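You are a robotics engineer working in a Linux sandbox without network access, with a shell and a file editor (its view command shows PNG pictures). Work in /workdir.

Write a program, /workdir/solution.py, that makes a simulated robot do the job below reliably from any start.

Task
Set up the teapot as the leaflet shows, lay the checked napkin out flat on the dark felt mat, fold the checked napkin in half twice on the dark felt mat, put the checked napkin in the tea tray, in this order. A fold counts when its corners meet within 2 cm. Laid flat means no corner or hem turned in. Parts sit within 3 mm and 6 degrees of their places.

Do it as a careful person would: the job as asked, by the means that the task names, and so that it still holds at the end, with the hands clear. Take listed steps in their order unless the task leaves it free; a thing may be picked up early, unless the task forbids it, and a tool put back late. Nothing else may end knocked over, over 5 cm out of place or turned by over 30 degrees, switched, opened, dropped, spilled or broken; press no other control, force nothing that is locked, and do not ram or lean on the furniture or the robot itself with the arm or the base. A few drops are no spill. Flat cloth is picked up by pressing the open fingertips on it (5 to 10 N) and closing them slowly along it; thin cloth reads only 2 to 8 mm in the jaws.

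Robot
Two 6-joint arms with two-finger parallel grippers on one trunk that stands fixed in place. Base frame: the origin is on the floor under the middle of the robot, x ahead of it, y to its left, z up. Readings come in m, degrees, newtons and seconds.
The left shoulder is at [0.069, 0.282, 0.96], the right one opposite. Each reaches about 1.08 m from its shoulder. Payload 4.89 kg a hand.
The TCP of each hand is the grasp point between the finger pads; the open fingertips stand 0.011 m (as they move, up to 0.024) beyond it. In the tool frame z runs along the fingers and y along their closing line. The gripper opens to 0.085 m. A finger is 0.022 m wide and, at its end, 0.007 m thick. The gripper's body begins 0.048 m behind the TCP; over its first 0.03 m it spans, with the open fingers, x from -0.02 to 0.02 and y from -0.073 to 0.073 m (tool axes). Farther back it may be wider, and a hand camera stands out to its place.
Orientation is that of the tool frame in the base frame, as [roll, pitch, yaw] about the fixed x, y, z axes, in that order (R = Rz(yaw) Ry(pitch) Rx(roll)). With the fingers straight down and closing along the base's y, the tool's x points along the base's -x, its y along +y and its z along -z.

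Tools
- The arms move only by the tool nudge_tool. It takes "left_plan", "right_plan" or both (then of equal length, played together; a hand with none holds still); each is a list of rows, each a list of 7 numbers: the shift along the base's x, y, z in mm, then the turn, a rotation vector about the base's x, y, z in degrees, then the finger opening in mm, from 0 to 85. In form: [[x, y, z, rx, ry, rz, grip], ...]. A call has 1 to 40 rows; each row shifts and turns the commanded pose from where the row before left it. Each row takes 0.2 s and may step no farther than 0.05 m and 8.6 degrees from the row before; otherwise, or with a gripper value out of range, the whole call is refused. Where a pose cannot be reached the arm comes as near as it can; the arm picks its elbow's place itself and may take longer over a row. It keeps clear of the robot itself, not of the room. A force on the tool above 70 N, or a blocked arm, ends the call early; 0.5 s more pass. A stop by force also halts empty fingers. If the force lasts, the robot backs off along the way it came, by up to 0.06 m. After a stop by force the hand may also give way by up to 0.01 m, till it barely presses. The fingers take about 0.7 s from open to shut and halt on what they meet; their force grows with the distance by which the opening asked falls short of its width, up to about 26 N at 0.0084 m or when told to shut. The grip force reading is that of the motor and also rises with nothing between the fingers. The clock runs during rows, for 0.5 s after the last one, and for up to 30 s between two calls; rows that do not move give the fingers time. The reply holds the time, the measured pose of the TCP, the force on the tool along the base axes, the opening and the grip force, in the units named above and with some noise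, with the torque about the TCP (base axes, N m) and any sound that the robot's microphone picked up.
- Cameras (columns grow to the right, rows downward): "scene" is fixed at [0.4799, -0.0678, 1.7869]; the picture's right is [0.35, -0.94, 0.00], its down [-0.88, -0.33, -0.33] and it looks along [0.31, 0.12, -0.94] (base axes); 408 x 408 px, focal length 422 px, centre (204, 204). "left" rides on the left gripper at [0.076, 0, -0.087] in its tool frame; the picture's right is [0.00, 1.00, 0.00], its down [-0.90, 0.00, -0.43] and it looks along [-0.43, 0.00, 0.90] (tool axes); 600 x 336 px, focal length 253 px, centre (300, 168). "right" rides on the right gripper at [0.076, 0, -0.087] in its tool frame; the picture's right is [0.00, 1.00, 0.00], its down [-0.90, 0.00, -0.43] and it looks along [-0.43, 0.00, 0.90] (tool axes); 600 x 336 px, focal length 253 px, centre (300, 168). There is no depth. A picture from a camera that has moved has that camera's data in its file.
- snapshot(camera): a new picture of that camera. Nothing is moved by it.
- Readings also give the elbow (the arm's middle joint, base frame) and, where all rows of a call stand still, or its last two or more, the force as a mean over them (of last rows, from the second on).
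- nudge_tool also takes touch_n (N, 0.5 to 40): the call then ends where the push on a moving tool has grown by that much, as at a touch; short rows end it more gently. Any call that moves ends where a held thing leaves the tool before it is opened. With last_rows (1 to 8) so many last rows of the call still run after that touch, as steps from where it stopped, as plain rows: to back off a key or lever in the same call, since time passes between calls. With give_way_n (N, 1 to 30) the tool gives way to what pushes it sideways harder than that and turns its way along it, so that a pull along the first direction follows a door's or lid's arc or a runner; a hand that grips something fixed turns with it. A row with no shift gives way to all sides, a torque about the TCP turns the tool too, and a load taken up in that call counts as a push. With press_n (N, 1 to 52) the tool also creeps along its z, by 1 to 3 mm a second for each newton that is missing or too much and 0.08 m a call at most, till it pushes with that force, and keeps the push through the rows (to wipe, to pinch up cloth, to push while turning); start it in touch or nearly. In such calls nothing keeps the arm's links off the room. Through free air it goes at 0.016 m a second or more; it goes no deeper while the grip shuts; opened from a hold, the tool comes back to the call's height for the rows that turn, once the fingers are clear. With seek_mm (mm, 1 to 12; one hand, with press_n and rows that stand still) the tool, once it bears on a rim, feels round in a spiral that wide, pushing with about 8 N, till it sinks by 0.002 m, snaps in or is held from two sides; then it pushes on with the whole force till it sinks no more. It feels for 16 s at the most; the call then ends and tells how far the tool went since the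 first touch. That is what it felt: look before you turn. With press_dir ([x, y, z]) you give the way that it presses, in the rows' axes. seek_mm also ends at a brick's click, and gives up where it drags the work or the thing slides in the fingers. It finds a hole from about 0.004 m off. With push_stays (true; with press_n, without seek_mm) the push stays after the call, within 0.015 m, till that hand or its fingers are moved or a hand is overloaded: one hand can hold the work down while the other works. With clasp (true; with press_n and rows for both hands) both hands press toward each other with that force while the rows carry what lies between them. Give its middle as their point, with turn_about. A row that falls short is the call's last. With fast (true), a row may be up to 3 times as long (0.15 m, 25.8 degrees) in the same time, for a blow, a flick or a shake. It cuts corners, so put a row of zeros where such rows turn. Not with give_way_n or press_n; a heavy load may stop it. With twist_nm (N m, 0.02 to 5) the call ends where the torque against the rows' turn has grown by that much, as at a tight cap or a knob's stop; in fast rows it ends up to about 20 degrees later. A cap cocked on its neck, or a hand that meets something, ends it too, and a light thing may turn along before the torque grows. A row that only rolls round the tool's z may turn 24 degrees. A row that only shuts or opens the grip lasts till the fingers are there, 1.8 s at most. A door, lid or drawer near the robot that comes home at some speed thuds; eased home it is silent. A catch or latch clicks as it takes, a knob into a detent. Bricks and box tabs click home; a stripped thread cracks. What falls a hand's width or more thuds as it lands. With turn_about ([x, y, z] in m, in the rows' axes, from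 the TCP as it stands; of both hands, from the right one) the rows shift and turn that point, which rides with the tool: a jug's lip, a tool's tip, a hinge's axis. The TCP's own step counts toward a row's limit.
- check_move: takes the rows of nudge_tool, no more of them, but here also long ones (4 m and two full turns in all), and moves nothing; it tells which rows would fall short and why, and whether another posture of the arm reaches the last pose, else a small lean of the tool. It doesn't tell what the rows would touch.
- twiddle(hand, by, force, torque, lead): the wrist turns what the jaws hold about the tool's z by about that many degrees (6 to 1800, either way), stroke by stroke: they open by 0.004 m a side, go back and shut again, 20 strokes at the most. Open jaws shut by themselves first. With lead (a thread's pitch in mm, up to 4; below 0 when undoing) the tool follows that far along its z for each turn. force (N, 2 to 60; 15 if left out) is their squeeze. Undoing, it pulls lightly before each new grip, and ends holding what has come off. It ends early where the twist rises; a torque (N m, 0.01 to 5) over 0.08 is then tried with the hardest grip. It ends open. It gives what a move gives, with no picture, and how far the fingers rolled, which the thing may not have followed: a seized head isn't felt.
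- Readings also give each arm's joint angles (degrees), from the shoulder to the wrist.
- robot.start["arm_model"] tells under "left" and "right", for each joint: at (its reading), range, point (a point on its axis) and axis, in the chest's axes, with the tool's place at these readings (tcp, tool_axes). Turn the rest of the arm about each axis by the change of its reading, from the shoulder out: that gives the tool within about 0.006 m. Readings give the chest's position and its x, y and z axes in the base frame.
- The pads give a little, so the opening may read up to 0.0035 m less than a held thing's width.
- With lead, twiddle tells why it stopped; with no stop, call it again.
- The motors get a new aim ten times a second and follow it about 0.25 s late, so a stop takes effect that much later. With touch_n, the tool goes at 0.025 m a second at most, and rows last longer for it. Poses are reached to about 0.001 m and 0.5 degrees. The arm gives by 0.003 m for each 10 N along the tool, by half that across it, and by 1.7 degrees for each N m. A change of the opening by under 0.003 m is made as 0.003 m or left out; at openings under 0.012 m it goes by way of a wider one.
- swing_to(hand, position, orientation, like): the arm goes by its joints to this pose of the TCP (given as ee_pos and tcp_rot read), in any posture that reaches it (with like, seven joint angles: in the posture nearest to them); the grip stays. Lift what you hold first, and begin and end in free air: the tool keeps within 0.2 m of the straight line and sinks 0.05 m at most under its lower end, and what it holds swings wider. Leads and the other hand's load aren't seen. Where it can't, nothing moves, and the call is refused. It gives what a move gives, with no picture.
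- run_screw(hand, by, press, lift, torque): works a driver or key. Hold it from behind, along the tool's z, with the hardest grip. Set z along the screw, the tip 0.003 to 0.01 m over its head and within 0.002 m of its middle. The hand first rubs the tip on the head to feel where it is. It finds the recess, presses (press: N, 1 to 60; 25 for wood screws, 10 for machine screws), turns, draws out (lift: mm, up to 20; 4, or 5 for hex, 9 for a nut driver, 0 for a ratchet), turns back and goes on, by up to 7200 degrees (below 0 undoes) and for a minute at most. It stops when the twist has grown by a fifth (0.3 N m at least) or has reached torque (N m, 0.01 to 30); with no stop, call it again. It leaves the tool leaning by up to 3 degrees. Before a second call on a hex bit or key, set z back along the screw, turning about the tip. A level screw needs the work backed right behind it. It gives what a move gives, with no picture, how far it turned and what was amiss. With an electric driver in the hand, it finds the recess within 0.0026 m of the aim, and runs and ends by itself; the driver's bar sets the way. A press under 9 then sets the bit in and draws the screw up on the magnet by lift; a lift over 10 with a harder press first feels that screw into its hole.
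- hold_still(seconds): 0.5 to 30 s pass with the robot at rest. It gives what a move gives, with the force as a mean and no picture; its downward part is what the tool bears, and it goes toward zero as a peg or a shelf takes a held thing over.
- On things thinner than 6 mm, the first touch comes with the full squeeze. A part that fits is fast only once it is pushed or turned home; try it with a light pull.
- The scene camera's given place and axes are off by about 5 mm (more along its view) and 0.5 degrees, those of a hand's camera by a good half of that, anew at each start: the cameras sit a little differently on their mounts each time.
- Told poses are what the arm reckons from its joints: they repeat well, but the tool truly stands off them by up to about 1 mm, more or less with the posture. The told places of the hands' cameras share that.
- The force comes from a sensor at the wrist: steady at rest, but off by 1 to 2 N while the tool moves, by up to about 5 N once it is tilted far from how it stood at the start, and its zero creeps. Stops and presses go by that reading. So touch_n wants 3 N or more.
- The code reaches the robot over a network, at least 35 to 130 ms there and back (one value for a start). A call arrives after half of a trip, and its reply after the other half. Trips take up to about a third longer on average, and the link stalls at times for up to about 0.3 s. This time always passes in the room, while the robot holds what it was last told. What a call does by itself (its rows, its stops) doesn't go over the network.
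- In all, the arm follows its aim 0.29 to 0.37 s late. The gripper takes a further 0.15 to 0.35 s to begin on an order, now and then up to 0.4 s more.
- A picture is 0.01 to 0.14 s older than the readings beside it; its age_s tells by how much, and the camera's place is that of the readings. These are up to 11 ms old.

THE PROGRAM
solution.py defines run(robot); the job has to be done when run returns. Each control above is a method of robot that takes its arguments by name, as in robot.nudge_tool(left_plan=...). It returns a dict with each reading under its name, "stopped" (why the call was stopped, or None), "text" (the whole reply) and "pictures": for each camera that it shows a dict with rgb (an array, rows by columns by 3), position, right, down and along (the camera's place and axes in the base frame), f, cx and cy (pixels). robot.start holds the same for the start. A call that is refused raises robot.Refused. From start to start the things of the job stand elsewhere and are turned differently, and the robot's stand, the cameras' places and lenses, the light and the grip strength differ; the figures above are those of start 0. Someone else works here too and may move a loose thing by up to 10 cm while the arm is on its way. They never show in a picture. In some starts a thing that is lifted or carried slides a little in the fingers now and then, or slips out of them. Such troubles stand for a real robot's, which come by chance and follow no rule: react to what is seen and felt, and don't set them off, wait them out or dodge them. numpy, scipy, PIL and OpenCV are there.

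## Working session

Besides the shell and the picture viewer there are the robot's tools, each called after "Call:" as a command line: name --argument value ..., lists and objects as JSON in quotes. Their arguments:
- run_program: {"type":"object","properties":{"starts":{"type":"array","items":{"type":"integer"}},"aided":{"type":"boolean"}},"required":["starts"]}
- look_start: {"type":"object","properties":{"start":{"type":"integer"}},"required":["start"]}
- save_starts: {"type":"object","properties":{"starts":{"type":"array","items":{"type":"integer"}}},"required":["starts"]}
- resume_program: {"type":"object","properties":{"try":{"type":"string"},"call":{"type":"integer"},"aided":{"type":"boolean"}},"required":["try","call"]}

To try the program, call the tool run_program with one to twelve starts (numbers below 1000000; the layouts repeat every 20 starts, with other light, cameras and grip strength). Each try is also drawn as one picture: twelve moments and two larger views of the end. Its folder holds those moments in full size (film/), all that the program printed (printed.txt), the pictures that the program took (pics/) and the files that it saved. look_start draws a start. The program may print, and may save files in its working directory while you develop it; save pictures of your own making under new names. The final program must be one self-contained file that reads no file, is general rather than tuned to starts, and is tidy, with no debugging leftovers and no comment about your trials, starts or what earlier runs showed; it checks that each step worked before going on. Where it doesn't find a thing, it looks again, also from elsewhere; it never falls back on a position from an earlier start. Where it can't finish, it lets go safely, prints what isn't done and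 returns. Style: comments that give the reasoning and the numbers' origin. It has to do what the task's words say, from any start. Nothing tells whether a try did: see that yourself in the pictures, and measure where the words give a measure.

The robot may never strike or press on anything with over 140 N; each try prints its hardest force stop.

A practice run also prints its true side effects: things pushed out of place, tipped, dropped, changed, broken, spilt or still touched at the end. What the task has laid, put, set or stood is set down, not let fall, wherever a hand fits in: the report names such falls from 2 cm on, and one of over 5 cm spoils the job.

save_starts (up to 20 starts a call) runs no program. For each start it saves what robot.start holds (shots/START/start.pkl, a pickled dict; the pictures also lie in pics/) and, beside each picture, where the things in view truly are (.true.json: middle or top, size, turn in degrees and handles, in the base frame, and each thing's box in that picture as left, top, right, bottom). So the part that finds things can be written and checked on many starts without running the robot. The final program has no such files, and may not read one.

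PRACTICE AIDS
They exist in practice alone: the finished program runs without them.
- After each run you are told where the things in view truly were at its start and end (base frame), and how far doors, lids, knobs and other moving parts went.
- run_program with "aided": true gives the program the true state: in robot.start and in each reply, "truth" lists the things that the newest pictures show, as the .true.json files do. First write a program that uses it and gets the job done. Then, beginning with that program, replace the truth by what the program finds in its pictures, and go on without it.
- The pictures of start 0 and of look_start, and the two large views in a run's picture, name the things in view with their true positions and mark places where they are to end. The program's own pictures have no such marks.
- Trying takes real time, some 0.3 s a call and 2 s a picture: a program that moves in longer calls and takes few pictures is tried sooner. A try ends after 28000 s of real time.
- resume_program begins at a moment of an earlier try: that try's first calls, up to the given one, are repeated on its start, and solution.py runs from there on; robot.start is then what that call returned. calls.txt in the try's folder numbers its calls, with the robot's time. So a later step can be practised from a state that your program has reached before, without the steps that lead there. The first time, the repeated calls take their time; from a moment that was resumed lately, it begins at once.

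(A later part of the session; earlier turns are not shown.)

```bash
cd /workdir/dev; cat p6_napkin.py
```

```text
# ---------------------------------------------------------------- handling the napkin

class Setback(Exception):
    """The napkin got away or does not lie as it should; it is put down and looked at anew."""


# Pinches at a corner, tried in turn: (opening in mm, distance from the tip, push in N).
BITES = (42, 34 * MM, 7), (50, 44 * MM, 9), (46, 36 * MM, 10)
GIVE = 0.5 * MM  # of arm and felt under a push of 3 N
DEEP_BITES = (42, 60 * MM, 7), (48, 64 * MM, 9), (42, 45 * MM, 10)  # the fingers touch only the top layer
NIPS = (32, 11, 15), (37, 8, 20), (34, 14, 18)


def tips(hand):
    return hand.pose.out((0, 0, tip_reach(hand.opening)))


def tilted(pose, degrees, yaw):
    """A shut tool's pose swung about its fingertips, so that they point `degrees` more toward `yaw`."""
    tip = pose.out((0, 0, tip_reach(0)))
    R = turned(-degrees * toward(yaw + 90)) @ pose.R
    return Pose(tip - tip_reach(0) * R[:, 2], R)


class Napkin:
    """Flattens, folds and stows the napkin.

    A grip on cloth bears under 3 N, so nothing is pulled taut by force: the hands keep to
    distances that the cloth is known to span.
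    """

    def __init__(self, table):
        self.table, self.rig = table, table.rig
        self.left, self.right = self.hands = table.rig.hands
        self.mat = table.place[MAT]
        # Which way the open side of the first fold faces, so that both hands reach for both folds.
        self.slant = 49 - 68 * self.mat.p[1]
        self.margins = None    # of the stripes at the corner that ends on top
        self.stubborn = False  # whether stroking has failed to open it
        self.balked = False    # whether its likeliest corner could not be pinched as it lies

    # -- looking

    def sheet(self, view, middle, radius, hand=None):
        low = np.maximum(middle[:2] - radius, (self.table.front, -np.inf))
        high = np.minimum(middle[:2] + radius, (self.mat.p[0] + (MAT_HALF + 70) * MM, np.inf))
        return Sheet(view, low, high, self.table.ground(middle, hand) + 2 * MM)

    def find(self):
        """Where the napkin lies, from the scene camera or else from the hands' cameras."""
        self.table.park()
        sheet = self.sheet(self.table.scene(), self.mat.p, 0.75)
        for aside in (0, 0.35, -0.3):
            if not sheet.found:
                sheet = self.look(self.mat.p + (0, aside, 0))
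        if not sheet.found:
            raise Stuck("the napkin is not to be seen")
        return sheet.middle

    def look(self, middle, height=0.44, hand=None):
        """The napkin from above; the fingers leave 0.8 times the camera's height free."""
        def pose(lean):
            eye = at(middle, self.mat.p[2] + height) - height * np.tan(np.radians(16 + lean)) * toward(0)
            return tool(eye - tool((0, 0, 0), 0, lean).out(CAMERA.p), 0, lean)

        if hand is None:
            hand = max(self.hands, key=lambda hand: hand.slack(pose(0)))
            self.table.park(*(other for other in self.hands if other is not hand))
        hand.grip = OPEN
        self.table.travel(hand, reachable(hand, map(pose, (-8, 0, 10, 20))))
        hand.set_grip(OPEN)
        sheet = self.sheet(hand.view(), middle, 0.35, hand)
        seen("look", sheet)
        return sheet

    def see(self, middle, height=0.44, hand=None):
        sheet = self.look(middle, height, hand)
        if not sheet.found:
            raise Setback("the napkin is not where it was")
        return sheet

    def feel(self, hand):
        """Takes the felt's height by touch: the pictures give it only to within 4 mm."""
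        point = self.mat.p + (-0.09, -0.02, 0)
        pose = self.on_cloth(hand, point, 0, heading(point - hand.base), 0)
        hand.grip = 0
        self.table.travel(hand, pose.raised(0.04))
        hand.go(pose.raised(7 * MM), speed=0.08, rest=1)
        self.press([hand], 12)
        note("feel", hand.name, self.table.level[hand] / MM, tips(hand)[2] / MM, hand.force, hand.opening)
        self.table.level[hand] = tips(hand)[2] + GIVE
        hand.go(pose.raised(0.06), speed=0.1)
        self.table.park(hand)

    # -- gripping

    def press(self, hands, rows):
        self.rig.nudge({hand: [[0] * 6 + [hand.grip]] * rows for hand in hands}, press_n=3, press_dir=[0, 0, -1])

    def holds(self, hand):
        """Empty jaws read 0, a pinched single layer about 2 mm."""
        return hand.grip == 0 and hand.opening > 1.0

    def on_cloth(self, hand, point, span, yaw, lean):
        """The pose with the fingertips round `point` and their lowest edge on what the cloth lies on."""
        return tips_at(at(point, self.table.ground(point, hand) + 11 * MM * abs(np.sin(np.radians(lean)))), span, yaw, lean)

    def lower(self, poses):
        """Brings the fingertips to 4 mm over their places, from where press_n takes over."""
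        self.rig.go({hand: [pose.raised(max(hand.pose.p[2] - pose.p[2], 0.05)), pose.raised(0.04)]
                     for hand, pose in poses.items()})
        for _ in range(2):  # the first move ends up to 1 mm off
            self.rig.go({hand: [pose.raised(4 * MM)] for hand, pose in poses.items()}, speed=0.08, rest=1)

    def pinch_pose(self, hand, point, yaw, span):
        """The most upright pose with the open fingertips round `point` that the hand reaches, or None."""
        azimuth = heading(point - hand.base) + 10 * hand.side
        yaw = azimuth + np.clip(wrap(yaw - azimuth), -150, 150)  # the wrist's stop
        away = 1 if abs(yaw - azimuth) < 90 else -1
        for lean in range(0, 31, 5):
            pose = self.on_cloth(hand, point, span, yaw, away * lean)
            if hand.reaches(pose, pose.raised(0.08)) and \
                    self.table.clearance(pose.out(gripper_points(span)), self.table.posts()) > 3 * MM:
                return pose
        return None

    def pinch(self, poses, span, press=7.0, still=None):
        """Presses the open fingertips on the cloth and closes them along it.

        `still` gives for a hand the direction of the finger that is to stay where it is. The
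        last 17 mm are closed lifted: fingers that rub on the felt never reach their full squeeze.
        """
        self.rig.set_grips({hand: span for hand in poses})
        self.lower(poses)
        widths = np.linspace(span, 17, int((span - 17) / 4) + 1)
        plans = {}
        for hand, pose in poses.items():
            drift = unit(at(pose.R[:, 1], 0)) * np.sign(pose.R[:, 1] @ still[hand]) * np.linalg.norm(still[hand]) if still else np.zeros(3)
            plans[hand] = [[0] * 6 + [span]] * 5 + [[*drift * (widths[0] - widths[1]) / 2, 0, 0, 0, width]
                                                    for width in widths[1:]] + [[0] * 6 + [17]] * 3
            hand.grip = 0
        self.rig.nudge(plans, press_n=press, press_dir=[0, 0, -1])
        self.rig.nudge({hand: [[0, 0, 4, 0, 0, 0, 17], [0] * 6 + [17]] for hand in poses})
        return self.shut(*poses)

    def unpinch(self, hands, span):
        """A pinch played backward: it spreads the ridge out again."""
        self.rig.nudge({hand: [[0] * 7] * 5 + [[0] * 6 + [width] for width in (*range(13, span, 4), span, span)]
                        for hand in hands}, press_n=4, press_dir=[0, 0, -1])
        for hand in hands:
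            hand.grip = span
        self.rig.go({hand: [backed(hand.pose, 0.06)] for hand in hands}, speed=0.1)

    def shut(self, *hands):
        """Tells whether each hand has cloth in its jaws."""
        for _ in range(2):  # the jaws may start late, and a call ends early when one hand comes up empty
            self.rig.nudge({hand: [[0] * 7] * 2 for hand in hands})
        note("shut", [(hand.name, round(hand.opening, 1), self.rig.reading[hand.name + "_gripper_force"]) for hand in hands])
        return all(map(self.holds, hands))

    def take_corner(self, hand, corner, bites, slack=None):
        """Pinches a corner into a ridge along its diagonal, after a look from close by. Returns the
        corner and how far inside it the hand holds.

        `slack` points along a hem that the other hand holds: the finger on that side stays put.
        That corner lies on another, and only the upper one is wanted: two read over 2.6 mm.
        A bite that reads under 1.55 mm does not bear the napkin's weight for long.
        """
        for span, inset, press in bites:
            pose = self.pinch_pose(hand, corner.p + inset * corner.inward, heading(corner.inward), span)
            if pose is None:
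                break
            hand.set_grip(OPEN)
            self.table.travel(hand, pose.raised(0.08))
            sheet = self.sheet(hand.view(), corner.p, 0.12, hand)
            seen("close", sheet)
            near = [other for other in sheet.corners() if apart(other.p, corner.p) < 0.03] if sheet.found else []
            if near:
                corner = max(near, key=lambda other: other.score - apart(other.p, corner.p) / 0.03)
            elif sheet.values(sheet.mask, (corner.p + inset * corner.inward)[None])[0] < 0.5:
                break
            pose = self.pinch_pose(hand, corner.p + inset * corner.inward, heading(corner.inward), span) or pose
            if self.pinch({hand: pose}, span, press, None if slack is None else {hand: unit(slack)}) \
                    and hand.opening > 1.55 and (slack is None or hand.opening < 2.6):
                return corner, inset
            self.let_go(hand)
        raise Setback("a corner could not be pinched up")

    def carry(self, paths, speed=0.12, **how):
        """Moves the hands that hold the napkin, and makes sure that they still do."""
        for hand, path in paths.items():
            if not hand.reaches(*path, spare=0):
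                note("REACH", hand.name, [round(hand.slack(p), 3) for p in path])
        stopped = self.rig.go(paths, speed=speed, rest=1, **how)
        if stopped or not all(self.holds(hand) for hand in paths):
            note("lost", stopped, [hand.opening for hand in self.hands])
            raise Setback("the napkin slipped")

    def let_go(self, *hands, opening=40):
        self.rig.nudge({hand: [[0] * 6 + [width] for width in (*range(14, opening, 7), opening, opening)] for hand in hands})
        for hand in hands:
            hand.grip = opening
        self.rig.go({hand: [backed(hand.pose, 0.06)] for hand in hands}, speed=0.08)

    def put_down(self):
        """Sets down whatever the hands still hold, over the mat's left half, and lets go."""
        holding = [hand for hand in self.hands if self.holds(hand)]
        idle = [hand for hand in self.hands if hand not in holding]
        if idle:
            self.let_go(*idle)
            self.table.park(*idle)
        for hand in holding if len(holding) == 1 and tips(holding[0])[2] > self.mat.p[2] + 0.03 else ():
            low = tips_at(at(self.mat.p + (-0.08, 0.06, 0), self.table.level[hand] + 0.02), 0, yaw_and_swing(hand.pose)[0])
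            hand.go(low.moved(0.04 * toward(0)).raised(max(hand.pose.p[2] - low.p[2], 0.2)), low, speed=0.12)
        if len(holding) == 2:
            self.rig.go({hand: [hand.pose.raised(min(0, self.mat.p[2] + 0.02 - tips(hand)[2]))] for hand in holding}, speed=0.08)
        if holding:
            self.let_go(*holding)

    # -- laying it flat

    def drag(self, poses, shifts, press):
        """Presses the fingertips on the cloth and draws them along, all hands in step. The pads
        grip the cloth better than what lies under it does, so it goes along until it is taut."""
        self.lower(poses)
        count = int(max(np.linalg.norm(shift) for shift in shifts.values()) / (8 * MM)) + 4
        rest = {hand: [[0] * 6 + [hand.grip]] for hand in poses}
        self.rig.nudge({hand: rest[hand] * 5 + [[*at(shift, 0) / MM / count, 0, 0, 0, hand.grip]] * count + rest[hand]
                        for hand, shift in shifts.items()}, press_n=press, press_dir=[0, 0, -1])
        self.rig.go({hand: [hand.pose.raised(0.05)] for hand in poses}, speed=0.1)

    def along(self, hand, line):
        """The most upright poses of the shut fingertips at the two ends of a line on the cloth."""
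        for lean in range(0, 46, 5):
            start, end = (self.on_cloth(hand, point, 0, heading(line[1] - hand.base), lean) for point in line)
            if hand.reaches(start, end, start.raised(0.05), end.raised(0.05)):
                break
        return start, end

    def stroke(self, lines):
        """Draws the shut fingertips along each hand's line."""
        for hand in lines:
            hand.grip = 0
        self.drag({hand: self.along(hand, line)[0] for hand, line in lines.items()},
                  {hand: end - start for hand, (start, end) in lines.items()}, 4)

    def sweep(self, sheet, corners):
        """Each hand brushes outward over its corner, 4 mm above the felt, and then presses on the
        tip. That lays back a tip that is turned in or stands up."""
        paths = {}
        for hand, corner in zip(self.hands, corners):
            tip = sheet.tip(corner)
            if tip[0] > sheet.middle[0]:  # leaning fingers bear on their near edge
                tip = tip + 9 * MM * unit(at(tip - hand.base, 0))
            line = [tip + inset * unit(sheet.middle - tip) for inset in (0.038, 0.003)]
            paths[hand] = [pose.raised(4 * MM) for pose in self.along(hand, line)]
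            hand.grip = 0
        self.lower({hand: start for hand, (start, _) in paths.items()})
        self.rig.go(paths, speed=0.025, rest=1)
        self.press(paths, 6)
        self.rig.go({hand: [end.raised(0.05)] for hand, (_, end) in paths.items()}, speed=0.1)

    def is_open(self, sheet):
        """A full square on the mat; a turned-in hem leaves a gap between the outline and its corners."""
        corners = sheet.square()
        ring = (np.array([corners[k].p[:2] for k in (0, 1, 3, 2)]) / MM).astype(np.float32)
        gap = max(cv2.pointPolygonTest(ring, tuple(point), True) for point in sheet.outline[::3, :2] / MM) * MM
        inside = np.abs(self.mat.into(sheet.outline)[:, :2]).max() < MAT_HALF * MM
        note("flat?", sheet.share, gap, inside, [int(100 * c.score) for c in corners], [int(sheet.bluntness(c) / MM) for c in corners], sheet.cut.sum())
        return sheet.share > 0.955 and gap < 13 * MM and inside

    def flatten(self):
        sheet = self.see(self.find())
        if sheet.share < 0.9 or self.stubborn:
            self.stubborn = False
            self.take_hem(sheet)
            self.lay()
            sheet = self.see(self.mat.p)
        swept = False
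        # Each stroke has to open it further, else it only presses creases into what is folded.
        for way, least in zip((-1, 1) * 4, (0.55, 0.7, 0.88, 0.92, 0.93, 0.94, 0.95, 0.95)):
            if sheet.share < least:
                break
            # A tip that stands up hardly shows from above, so all four are brushed once in any case.
            if self.is_open(sheet) and not (swept and sheet.pointed()):
                corners, swept = sheet.square(), True
< truncated lines 289-347 >
... sticks out farthest is more often a corner than a fold.
            tail, bites = max(corners, key=lambda corner: corner.score + apart(corner.p, sheet.middle) / 0.3), BITES
        for _ in range(5):
            self.table.park(right)
            self.balked = True
            _, inset = self.take_corner(left, tail, bites)
            self.balked = False
            self.draw_out()
            head = tips(left)
            tail, bites = self.farthest(right, head - 0.29 * toward(90), head), BITES
            note("kite", apart(tail.p, head), inset, tail.score)
            # From one corner the kite is 33 to 38 cm long, from two corners or a hem 31 cm at the
            # most. Its tail is a corner all the same, so that is the one to try next.
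            if apart(tail.p, head) + inset > 0.32:
                break
            self.let_go(left)
        else:
            raise Setback("what was taken for a corner was none")
        self.carry({left: [left.pose.moved(-0.02 * toward(90))]})
        tail, other = self.take_corner(right, tail, BITES)
        # The tips hang 18 cm down. They touch at a flat angle and trail for as far again; else
        # the lower one stays turned under, and pinching the upper one creases it for good.
        self.hang(0, min(apart(tail.p, head) + 0.02, np.sqrt(2) * NAPKIN - inset - 0.012) - other, 0.02,
                  [(-0.05, 0.23, 10), (0.17, 0.21, 30)], [(0.165, 0.187, 30), (0.01, 0.147, 25), (-0.13, 0.035, 5), (-0.175, 0.012, 0)])
        ends = tips(left), tips(right)
        self.let_go(left)
        tip = self.farthest(left, np.mean(ends, axis=0) + 0.13 * toward(0), *ends)
        note("tip", apart(tip.p, ends[1]), apart(tip.p, ends[0]), tip.score)
        if apart(tip.p, ends[1]) < 0.19:
            raise Setback("it did not open into a triangle")
        self.carry({right: [right.pose.moved(0.015 * unit(at(tip.p - ends[1], 0)))]})
        self.take_corner(left, tip, BITES[1:] * 2, ends[1] - tip.p)

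    def fetch(self, sheet):
        """Lifts the napkin by its middle, to be put down on the mat where the left hand gets at it."""
        self.balked = False
        inner = ndimage.distance_transform_edt(sheet.mask)
        point = sheet.points(np.argwhere(inner == inner.max()))[0]
        for hand in self.right, self.left:
            pose = self.pinch_pose(hand, point, heading(point - hand.base), 55)
            if pose:
                self.table.park(*(other for other in self.hands if other is not hand))
                self.table.travel(hand, pose.raised(0.08))
                if self.pinch({hand: pose}, 55):
                    self.carry({hand: [hand.pose.moved((-0.05, 0, 0.25))]})
                raise Setback("no corner was to be had as it lay")
        raise Stuck("no hand reaches the napkin")

    def draw_out(self):
        """Hangs the napkin from the left hand and lays it along the table's front, its head to the left."""
        hand = self.left

        def pose(y, height, tilt):
            point = (self.table.front + 0.13, hand.base[1] + y, self.table.level[hand] + height)
            return tips_at(point, 0, -90, tilt)

        start, top = hand.pose, pose(-0.52, 0.4, 28)
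        middle = between(start, pose(-0.3, 0.4, 0), [0.6])[0].raised(0.15)
        middle = reachable(hand, (middle.moved(back * unit(at(hand.base - middle.p, 0))) for back in np.arange(0, 0.2, 0.02)))
        self.carry({hand: [start.raised(0.08), middle, top]})
        # Down at 35 degrees: any steeper, and the tail gets turned under as it meets the table.
        self.carry({hand: [pose(-0.5, 0.36, 28), pose(-0.36, 0.27, 20), pose(-0.01, 0.015, 20)]})

    def hang(self, splay, spacing, aside, *legs):
        """Lifts the napkin with both hands and takes it through the stops of `legs`: x from the
        mat's middle, height, and how far the fingers tilt away from the robot at the least.

        splay: by how much the pinched ridges point toward the robot rather than at each other.
        """
        def pose(hand, x, height, least):
            point = at(self.mat.p + (x, aside + hand.side * spacing / 2, 0), self.table.level[hand] + height)
            return reachable(hand, (tilted(tips_at(point, 0, -hand.side * (90 + splay)), tilt, 0) for tilt in range(least, 70, 5)))

        inward = unit(at(tips(self.right) - tips(self.left), 0)) * 0.008
        self.carry({hand: [hand.pose.moved(hand.side * inward + 0.06 * UP)] for hand in self.hands}, speed=0.08)
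        for leg in legs:
            self.carry({hand: [pose(hand, *stop) for stop in leg] for hand in self.hands})
            snap("hang", "scene")

    def lay(self):
        """Lets the napkin hang down in front of the table and draws it up over the edge, so that
        nothing can get turned under. With the fingers nearly level the pinched ridges point down,
        and it hangs open."""
        self.hang(45, min(apart(tips(self.left), tips(self.right)) + 0.01, 0.21), 0, [(-0.1, 0.2, 30), (-0.17, 0.31, 65), (-0.26, 0.3, 65)],
                  [(-0.26, 0.14, 60), (-0.13, 0.09, 55), (-0.02, 0.055, 45), (0.08, 0.03, 35), (0.12, 0.012, 25)])
        self.let_go(*self.hands, opening=22)

    # -- folding

    def drape(self, middle, yaw):
        """Lifts the ridge that the hands hold, so that the two halves hang against each other, and
        lays them round `middle`, trailing toward `yaw`."""
        ends = [tips(hand) for hand in self.hands]
        bar = upright(np.mean(ends, axis=0), heading(ends[0] - ends[1]) - 90)
        holds = {hand: bar.inverse() @ hand.pose.raised(bar.p[2] - end[2]) for hand, end in zip(self.hands, ends)}

        def pose(hand, place, x, height, least):
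            frame = upright(at(place.p, self.table.level[hand]), place.yaw)
            return reachable(hand, (frame @ Pose((x, 0, height), turned([0, -tilt, 0])) @ holds[hand]
                                    for tilt in range(least, 61, 5)))

        def through(place, *stops):
            self.carry({hand: [pose(hand, place, *stop) for stop in stops] for hand in self.hands}, speed=0.1)

        through(bar, (0, 0.06, 0))
        through(upright((bar.p + middle) / 2, (bar.yaw + yaw) / 2), (0.02, 0.16, 15))
        through(upright(middle, yaw), (0.125, 0.135, 40))
        snap("drape", "scene")
        # The hems hang 11 to 12.5 cm down. They meet the felt sliding, or a curled tip would get turned under.
        through(upright(middle, yaw), (0.12, 0.127, 40), (0.06, 0.11, 42), (-0.025, 0.025, 50), (-0.05, 0.01, 50))
        self.slip_out(*self.hands)

    def slip_out(self, *hands):
        """The lower fingers lie under the fold: they stay down while the jaws open, then slide out."""
        for hand in hands:
            hand.grip = 16
        self.rig.go({hand: [hand.pose.raised(6 * MM)] for hand in hands}, rest=4)
        self.rig.go({hand: [backed(hand.pose, 0.04)] for hand in hands}, speed=0.05)
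        self.rig.go({hand: [hand.pose.raised(0.07)] for hand in hands})

    def folded(self, middle, height, width, length, play):
        """Looks at the folded napkin. Its outline shows 3 mm larger than it is; layers that are
        off by d widen it by d / 2 or more."""
        sheet = self.look(middle, height)
        if not sheet.found or sheet.cut.any():
            sheet = self.see(self.find())
        frame, half = sheet.box()
        note("folded?", half * 2, sheet.share, frame.yaw, frame.p)
        if np.abs(2 * half - (width, length) - 3 * MM).max() > play or sheet.share < 0.93 * length * width / NAPKIN ** 2:
            raise Setback("the corners do not meet")
        return sheet

    def halved(self, middle):
        return self.folded(middle, 0.36, NAPKIN / 2, NAPKIN, 9 * MM)

    def quartered(self, middle, outward, limit):
        """`outward`: where its loose corners point. They lie up to 7 mm farther apart than the
        stripes tell, as a tip may curl or stand up."""
        sheet = self.folded(middle, 0.29, NAPKIN / 2, NAPKIN / 2, 15 * MM)
        if sheet.shortfall(outward, self.margins) > limit:
            raise Setback("the top layer falls short")
        return sheet

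    def fold_once(self, sheet):
        """Pinches the middles of the side hems. The fold is laid aslant, so that the hands can
        stand side by side along the next one."""
        self.margins = sheet.margins()
        corners = np.array([corner.p for corner in sheet.square()])
        ends = (corners[:2] + corners[2:]) / 2
        poses = {hand: self.pinch_pose(hand, end + 0.018 * unit(other - end), heading(other - end), 45)
                 for hand, end, other in zip(self.hands, ends, ends[::-1])}
        for hand, pose in poses.items():
            self.table.travel(hand, pose.raised(0.1))
        if not self.pinch(poses, 45):
            raise Setback("a hem could not be pinched up")
        middle = self.mat.p + (-0.02, 0.02 - 0.05 * self.mat.p[1], 0)
        self.drape(middle, self.slant)
        return self.halved(middle)

    def on_edge(self, hand, point, yaw, span, lean, inset):
        """The pose that puts the fingertips' lowest edge `inset` inside the napkin's edge near
        `point`, after a look from close by."""
        edge = upright(point, yaw)
        pose = self.on_cloth(hand, edge.out((inset + 11 * MM * np.cos(np.radians(lean)), 0, 0)), span, yaw, lean)
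        hand.set_grip(OPEN)
        self.table.travel(hand, reachable(hand, (tilted(backed(pose, 0.03), tilt, 0) for tilt in range(0, 21, 5))))
        close = self.sheet(hand.view(), point, 0.06, hand)
        seen("close", close)
        x, y, _ = edge.into(close.outline).T if close.found else np.zeros((3, 0))
        under = (np.abs(x) < 0.018) & (np.abs(np.abs(y) - span * MM / 2) < 0.006)
        if not under.any():
            raise Setback("the napkin is not where it was")
        note("edge", hand.name, np.percentile(x[under], [0, 50, 100]) / MM)
        return pose.moved(np.median(x[under]) * edge.R[:, 0])

    def fold_twice(self, sheet):
        """Fingertips on top move only the top layer. So that is first drawn back a little; then
        the left fingertips bear on the lower layer's hem, and the top layer rides along."""
        for back, inset in (7, -1), (4, 0):
            frame, half = sheet.box()
            across = frame.R[:, 0] * np.sign(frame.R[:, 0] @ toward(self.slant))
            fold, hem = frame.p - half[0] * across, frame.p + half[0] * across
            pose = self.pinch_pose(self.right, fold + 0.035 * across, heading(across), 70)
            self.table.park(self.left)
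            self.right.set_grip(70)
            self.table.travel(self.right, pose.raised(0.05))
            self.drag({self.right: pose}, {self.right: -back * MM * across}, 3)
            # The upper half tends to land skewed to the right; 2 mm more of it on that side evens it out.
            poses = {self.right: self.on_edge(self.right, fold + 2 * MM * np.cross(UP, across), heading(across), 48, 10, 1 * MM),
                     self.left: self.on_edge(self.left, hem, heading(-across), 48, 17, inset * MM)}
            if self.pinch(poses, 48, press=5):
                snap("f2", "left", "right")
                # The nearer to the robot's middle line, the better both hands reach.
                middle = self.mat.p - (0, 0.045 + 0.3 * self.mat.p[1], 0)
                self.drape(middle, 0)
                return self.quartered(middle, 45, 16 * MM)
            snap("f2no", "left", "right")
            self.unpinch(self.hands, 48)
            sheet = self.halved(sheet.middle)
        raise Setback("the two layers could not be pinched up together")

    # -- into the tray

    def take_fold(self, sheet, span, tilt, depth):
        """Turns the fold's edge up between the jaws, which so hold all four layers as they lie.

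        The near finger runs along the felt until it is `depth` mm past the edge. The far one stays
        6 mm up: if it bore on the fold, that would lie flat and pass under the near one.
        """
        hand = self.right
        frame = upright(sheet.box()[0].p, wrap(sheet.box()[0].yaw, 90))
        x, y, _ = frame.into(sheet.outline).T
        edge = x[np.abs(y - 0.02) < 0.012].min()  # toward the loose corners, where the layers can shift
        inset = span / 2 - 6
        point = at(frame.out((edge + inset * MM, 0.02, 0)), self.table.level[hand] + 5 * MM)
        pose = tips_at(point, span, frame.yaw - 90, 0, tilt)
        self.table.park(self.left)
        hand.set_grip(span)
        self.table.travel(hand, pose.raised(0.05))
        hand.go(pose.raised(4 * MM), speed=0.08, rest=1)
        self.press([hand], 6)
        way = (depth - inset) / span * frame.R[:, 0]  # for each millimetre that the jaws close
        widths = np.linspace(span, 13, (span - 13) // 4 + 1)
        self.rig.nudge({hand: [[0, 0, 0.3, 0, 0, 0, span], *([*(span - widths[1]) * way, 0, 0, 0, width] for width in widths[1:]), [0] * 6 + [13]]})
        snap("nip", "right")
        self.rig.nudge({hand: [[*13 * way + 0.3 * UP, 0, 0, 0, 0], [0] * 7]})
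        hand.grip = 0
        self.rig.nudge({hand: [[0, 0, 3, 0, 0, 0, 0]]})  # on the felt, empty jaws may stall as if they held it
        return self.shut(hand) and 1.8 < hand.opening < 8  # less is the top layer alone, more is a jam

    def stow(self, sheet):
        """Draws the napkin round and over the tray's rim by its fold. The loose corners trail all
        the way, so none gets turned under."""
        hand, tray = self.right, self.table.place[TRAY].p
        for nip in NIPS:
            note("NIP", nip)
            if self.take_fold(sheet, *nip):
                break
            self.let_go(hand, opening=20)
            sheet = self.quartered(sheet.middle, 45, 16 * MM)
        else:
            raise Setback("the folded napkin could not be taken up")
        start = tips(hand)
        snap("shut", "right")

        def stop(origin, x, y, height, yaw):
            return tips_at(at(origin + (x, y, 0), self.table.ground(tray, hand) + height), 0, yaw - 90, 0, 40)

        self.carry({hand: [stop(start, -0.012, 0, 0.007, 0)]}, speed=0.06)
        self.carry({hand: [stop(start, -0.035, -0.01, 0.014, 8), stop(start, -0.055, -0.06, 0.02, 35),
                           stop(tray, -0.105, 0.15, 0.04, 75)]}, speed=0.06)
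        snap("stow", "right")
        self.carry({hand: [stop(tray, -0.09, 0.03, 0.035, 90), stop(tray, -0.085, -0.025, 0.025, 92),
                           stop(tray, -0.085, -0.052, 0.009, 92)]}, speed=0.06)
        self.slip_out(hand)
        self.quartered(tray + (-0.07, 0, 0), 135, 13.5 * MM)

    def finish(self):
        for hand in self.hands:
            self.feel(hand)
        for _ in range(12):
            try:
                return self.stow(self.fold_twice(self.fold_once(self.flatten())))
            except Setback as setback:
                print("starting on the napkin again:", setback)
                self.put_down()
        raise Stuck("the napkin is not folded and in the tray")
```

```bash
cd /workdir/dev; sed -n 275,352p p6_napkin.py; cat p5_sheet.py
```

```text
        sheet = self.see(self.find())
        if sheet.share < 0.9 or self.stubborn:
            self.stubborn = False
            self.take_hem(sheet)
            self.lay()
            sheet = self.see(self.mat.p)
        swept = False
        # Each stroke has to open it further, else it only presses creases into what is folded.
        for way, least in zip((-1, 1) * 4, (0.55, 0.7, 0.88, 0.92, 0.93, 0.94, 0.95, 0.95)):
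            if sheet.share < least:
                break
            # A tip that stands up hardly shows from above, so all four are brushed once in any case.
            if self.is_open(sheet) and not (swept and sheet.pointed()):
                corners, swept = sheet.square(), True
                for pair in corners[:2], corners[2:]:
                    self.sweep(sheet, pair)
                sheet = self.see(sheet.middle)
            if self.is_open(sheet) and sheet.pointed():
                return sheet
            sheet = self.see(self.smooth(sheet, way))
        self.stubborn = True
        raise Setback("it does not come out flat")

    def smooth(self, sheet, way):
        """Draws the near (-1) or the far (1) corners out to where those of a flat napkin would be.
        What trails comes out smooth; a hem that is turned under unrolls by half of the way drawn."""
        corners = sheet.square()
        near, far = corners[:2], corners[2:]
        if max(way * (corner.p - self.mat.p)[0] for corner in (far if way > 0 else near)) > NAPKIN / 2 + 0.018:
            way = -way  # there is no room on the mat that way, and pushing would pleat it
        led = far if way > 0 else near
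        across = sum(left.p - right.p for left, right in (near, far))
        along = sum(b.p - a.p for a, b in zip(near, far))
        yaw = np.clip((heading(along) + heading(across) - 90) / 2, -4, 4)
        extent = np.ptp(sheet.outline @ toward(yaw))
        lack = max(NAPKIN - min(extent, *(apart(a.p, b.p) for a, b in zip(near, far))), 0)
        hem = np.mean([corner.p for corner in led], axis=0)
        middle = hem + way * (2 * lack + 0.012 - NAPKIN / 2) * toward(yaw) - self.mat.p
        frame = upright(at(self.mat.p + np.clip(middle, (-0.026, -0.018, 0), (0.022, 0.018, 0)), sheet.z), yaw)
        lines = {}
        for hand, corner in zip(self.hands, led):
            # A tip that is turned in would keep a crease where it is pressed.
            deeper = 0 if corner.true else 0.018 * unit(sheet.middle - corner.p)
            start = corner.p + 0.024 * unit(corner.inward + unit(sheet.middle - corner.p))
            goal = frame.out((way * (NAPKIN / 2 - 0.017), hand.side * (NAPKIN / 2 - 0.016), 0))
            lines[hand] = start + deeper, goal + deeper
        note("smooth", way, yaw, lack, frame.p, [b - a for a, b in lines.values()])
        self.stroke(lines)
        return frame.p

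    def gets_at(self, hand, corner):
        return self.pinch_pose(hand, corner.p + 0.034 * corner.inward, heading(corner.inward), 42) is not None

    def farthest(self, hand, near, *held):
        """Looks round `near` for the corner that lies farthest from the held points."""
        sheet = self.see(near, 0.34, hand)
        return sheet.extreme(np.min([np.linalg.norm((sheet.outline - point)[:, :2], axis=1) for point in held], axis=0))

    def take_hem(self, sheet):
        """Gets two neighbouring corners of a crumpled napkin into the hands.

        Drawn out by one corner it makes a kite, whose tail is the opposite corner. Hung from
        both it makes a triangle, whose tip is a neighbour of each.
        """
        left, right = self.hands
        corners = [corner for corner in sheet.corners() if self.gets_at(left, corner)]
        if not corners or self.balked or self.table.ground(sheet.middle) > self.table.ground(self.mat.p):
            self.fetch(sheet)
        if sheet.share > 0.9 * 4 * np.prod(sheet.box()[1]) / NAPKIN ** 2 and sheet.share < 0.6:
            # Still neatly folded, and both folds leave loose corners ahead on the left.
            tail, bites = max(corners, key=lambda corner: corner.p @ toward(70)), DEEP_BITES
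        else:
            # What sticks out farthest is more often a corner than a fold.
            tail, bites = max(corners, key=lambda corner: corner.score + apart(corner.p, sheet.middle) / 0.3), BITES
        for _ in range(5):
            self.table.park(right)
            self.balked = True
            _, inset = self.take_corner(left, tail, bites)


# ---------------------------------------------------------------- seeing the napkin
# Measured on the napkin lying flat: a 278 mm square with seven stripes each way, 12 mm wide.
# The outer stripes run 14 mm from two neighbouring hems and 25 mm from the other two.

NAPKIN = 278 * MM
PITCH = NAPKIN / 7
MARGINS = (14.3, 25.5)


class Corner:
    """A point of the outline; `inward` halves its angle. `score` (up to 1) tells how well the
    stripes there fit a true corner."""

    def __init__(self, p, inward, score=0.0):
        self.p, self.inward, self.score = p, inward, score

    @property
    def true(self):
        return self.score > 0.75


def corner_patterns(steps):
    """How red a corner is along its two hems, for each pair of margins and small errors in them."""
    def stripes(margin):
        return ramp(np.abs(wrap(steps - margin, PITCH / MM)), 8, 4)

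    patterns = []
    for a, b, off_a, off_b in itertools.product(MARGINS, MARGINS, (-2.5, 0, 2.5), (-2.5, 0, 2.5)):
        pattern = np.add.outer(stripes(a + off_a), stripes(b + off_b)).ravel()
        patterns.append(unit(pattern - pattern.mean()))
    return np.array(patterns)


class Sheet:
    """The napkin in one picture, redrawn in 1 mm cells as seen from straight above."""

    STEPS = np.arange(3, 37, 1.5)
    PATTERNS = corner_patterns(STEPS)

    def __init__(self, view, low, high, z):
        self.view, self.low, self.z = view, np.array(low[:2]), z
        x, y = np.meshgrid(np.arange(low[0], high[0], MM), np.arange(low[1], high[1], MM), indexing="ij")
        self.grid = np.dstack([x, y])
        pixels = view.pixel(np.dstack([x, y, np.full(x.shape, z)]))
        # Tints (red, blue) against the felt: cream (0.06, -0.13), stripe (0.22, -0.14), table
        # (-0.14, -0.18), tray (0.21, -0.35). Glare washes them out, but only the cloth glares in red.
        red, blue = view.tint()
        fit = np.maximum(ramp(red - blue, 0.07, 0.19) * ramp(blue, -0.29, -0.21),
                         ramp(view.smooth[..., 0], 215, 235) * ramp(blue, -0.2, -0.12) * ramp(red, -0.08, -0.03))
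        blind = cv2.dilate(view.hidden().astype(np.uint8), np.ones((5, 5)))
        self.blind = view.sample(blind, pixels) > 0
        self.red = np.clip(view.sample(red.astype(np.float32), pixels), 0.06, 0.4)
        cloth = (view.sample(fit.astype(np.float32), pixels) > 0.5) & ~self.blind
        cloth = ndimage.binary_fill_holes(ndimage.binary_closing(ndimage.binary_opening(cloth), iterations=2))
        labels, count = ndimage.label(cloth)
        # Only the napkin has both cream and deep red in it.
        cream, crossings = (np.bincount(labels[part], minlength=count + 2)[1:] for part in (self.red < 0.12, self.red > 0.3))
        likeness = np.minimum(cream / 10, crossings)
        self.found = likeness.max() > 60
        self.mask = labels == likeness.argmax() + 1
        if self.found:
            line = max(cv2.findContours(self.mask.astype(np.uint8), cv2.RETR_EXTERNAL, cv2.CHAIN_APPROX_NONE)[0], key=len)
            run = np.r_[0, np.cumsum(np.linalg.norm(np.diff(line[:, 0], axis=0), axis=1))]
            cells = line[np.searchsorted(run, np.arange(run[-1])), 0, ::-1]  # one for each millimetre
            self.outline = self.sharpened(ndimage.gaussian_filter1d(self.points(cells), 1.0, axis=0, mode="wrap"))
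            self.middle = self.points(np.argwhere(self.mask)).mean(0)
            self.share = cv2.contourArea(self.outline[:, :2].astype(np.float32)) / NAPKIN ** 2
            unseen = ndimage.binary_dilation(np.pad(self.blind[1:-1, 1:-1], 1, constant_values=True), iterations=3)
            self.cut = unseen[tuple(cells.T)]

    def points(self, cells):
        return np.c_[self.low + cells * MM, np.full(len(cells), self.z)]

    def sharpened(self, line):
        """Blur spreads the bright cloth's tint by a pixel or two; its edge is where the colour changes fastest."""
        outward = unit(np.cross(np.roll(line, -4, 0) - np.roll(line, 4, 0), UP))
        outward *= np.sign(((line - line.mean(0)) * outward).sum())
        steps = np.arange(-6, 3.1, 0.5) * MM
        colours = self.view.sample(self.view.smooth, self.view.pixel(line[:, None] + steps[:, None] * outward[:, None]))
        slope = ndimage.uniform_filter1d(np.linalg.norm(colours[:, 4:] - colours[:, :-4], axis=2), 7, axis=0, mode="wrap")
        return line + ndimage.uniform_filter1d(steps[2:-2][slope.argmax(1)], 7, mode="wrap")[:, None] * outward

    def values(self, image, points):
        return ndimage.map_coordinates(image.astype(np.float32), ((points[..., :2] - self.low) / MM).T, order=1).T

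    def hems_meet(self, index, start, end):
        """Where the outline would come to a point if it ran on as it does from `start` to `end` mm
        before and after this index, and the two hems' directions from there."""
        sides = [self.outline.take(index + way * np.arange(start, end), axis=0, mode="wrap") for way in (-1, 1)]
        hems = [unit(side[-4:].mean(0) - side[:4].mean(0)) for side in sides]
        back_to_tip = np.linalg.lstsq(np.c_[hems[0], -hems[1]], sides[1].mean(0) - sides[0].mean(0), rcond=None)[0]
        return sides[0].mean(0) + back_to_tip[0] * hems[0], hems

    def tip(self, corner):
        """Where this corner of an open napkin ends, if it lies flat."""
        return self.hems_meet(np.linalg.norm(self.outline - corner.p, axis=1).argmin(), 35, 90)[0]

    def bluntness(self, corner):
        """How much of the tip is missing there."""
        tip = self.tip(corner)
        return max(((tip - self.outline) @ unit(tip - self.middle)).min(), 0)

    def pointed(self):
        """Whether an open napkin shows all four tips. Blur and curl take up to 8 mm off one."""
        return max(map(self.bluntness, self.square())) < 8.5 * MM

    def corner(self, index):
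        """The outline at this index, taken for a corner."""
        point = self.outline[index]
        near = np.argwhere(self.mask & (np.linalg.norm(self.grid - point[:2], axis=2) < 35 * MM))
        best = Corner(point, unit(self.points(near).mean(0) - point))
        for length in (16, 28):  # a hem may soon vanish under another layer
            tip, hems = self.hems_meet(index, 4, length)
            if abs(hems[0] @ hems[1]) > 0.45:
                continue
            patch = tip + MM * (self.STEPS[:, None, None] * hems[0] + self.STEPS[None, :, None] * hems[1])
            red = (self.values(self.red, patch) * self.values(self.mask, patch)).ravel()
            score = (self.PATTERNS @ unit(red - red.mean())).max() - 20 * max(apart(tip, point) - 3 * MM, 0)
            if score > max(best.score, 0.5):
                best = Corner(tip, unit(hems[0] + hems[1]), score)
        return best

    def corners(self):
        """The outline's sharp outward bends, the likeliest true corner first."""
        back, ahead = (unit(np.roll(self.outline, way, 0) - self.outline) for way in (18, -18))
        sharp = (back * ahead).sum(1)
        peaks = (sharp == ndimage.maximum_filter1d(sharp, 21, mode="wrap")) & (sharp > -0.7)
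        peaks &= self.values(self.mask, self.outline + 4 * MM * unit(back + ahead)) > 0.5
        peaks &= ~ndimage.maximum_filter1d(self.cut, 25, mode="wrap")
        return sorted(map(self.corner, np.flatnonzero(peaks)), key=lambda corner: -corner.score)

    def extreme(self, measure):
        """The corner at which `measure`, one value for each point of the outline, is greatest."""
        blunt = self.corner(int(measure.argmax()))
        return max([blunt, *(corner for corner in self.corners() if apart(corner.p, blunt.p) < 15 * MM)],
                   key=lambda corner: corner.score)

    def square(self):
        """The four corners of a napkin that lies more or less open: near left, near right, far left, far right."""
        yaw = wrap(self.box()[0].yaw, 90)
        return [self.extreme(self.outline @ toward(yaw + turn)) for turn in (135, -135, 45, -45)]

    def box(self):
        """The tightest rectangle round the outline: its frame, with x along the shorter side,
        and its half sides."""
        middle, sides, angle = cv2.minAreaRect((self.outline[:, :2] / MM).astype(np.float32))
        return upright(at(np.array(middle) * MM, self.z), angle + 90 * (sides[0] > sides[1])), np.sort(sides) * MM / 2

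    def stripes(self, origin, yaw):
        """How far from `origin` the stripes run, toward `yaw` and to the left of that, give or take
        whole pitches; and how clear they are there: 0.33 to 0.37 on smooth cloth."""
        steps = np.arange(10, 86, 1.5) * MM
        grid = np.stack(np.meshgrid(steps, steps, 0, indexing="ij"), -1)[:, :, 0]
        window = np.sqrt(np.outer(*[np.hanning(len(steps))] * 2))
        waves = []
        for turn in range(-12, 13, 2):
            red = self.values(self.red, upright(origin, yaw + turn).out(grid))
            red = (red - np.average(red, weights=window)) * window
            waves.append([red.sum(1), red.sum(0)] @ np.exp(2j * np.pi * steps / PITCH) / np.linalg.norm(red) / len(steps))
        best = max(waves, key=lambda wave: np.abs(wave).sum())
        return np.angle(best) / (2 * np.pi) * PITCH % PITCH, np.abs(best).min()

    def margins(self):
        """How far the outer stripes of an open napkin run from its right and from its far hem."""
        frame = upright(self.middle, wrap(self.box()[0].yaw, 90) + 90)
        found = self.stripes(frame.out((-1.5 * PITCH, -1.5 * PITCH, 0)), frame.yaw)[0]  # two pitches in from that corner
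        note("margins", found / MM)
        return np.where(found < np.mean(MARGINS) * MM, *MARGINS) * MM

    def shortfall(self, outward, margins):
        """How far the top layer of a twice folded napkin ends short of the others, at the corner
        that points about `outward`. Cream does not show on cream, so it goes by the stripes."""
        yaw = outward + wrap(self.box()[0].yaw - outward + 45, 90)
        reach = self.outline @ toward(yaw)
        near = self.outline[reach > reach.max() - 0.025]
        tip = at(sum(way * (near @ way).max() for way in (toward(yaw - 45), toward(yaw + 45))), self.z)
        found, clearness = self.stripes(tip, yaw + 135)
        short = (found - margins + 8 * MM) % PITCH - 8 * MM
        note("short", short / MM, clearness)
        return np.linalg.norm(np.maximum(short, 0)) if clearness > 0.28 else np.inf
```

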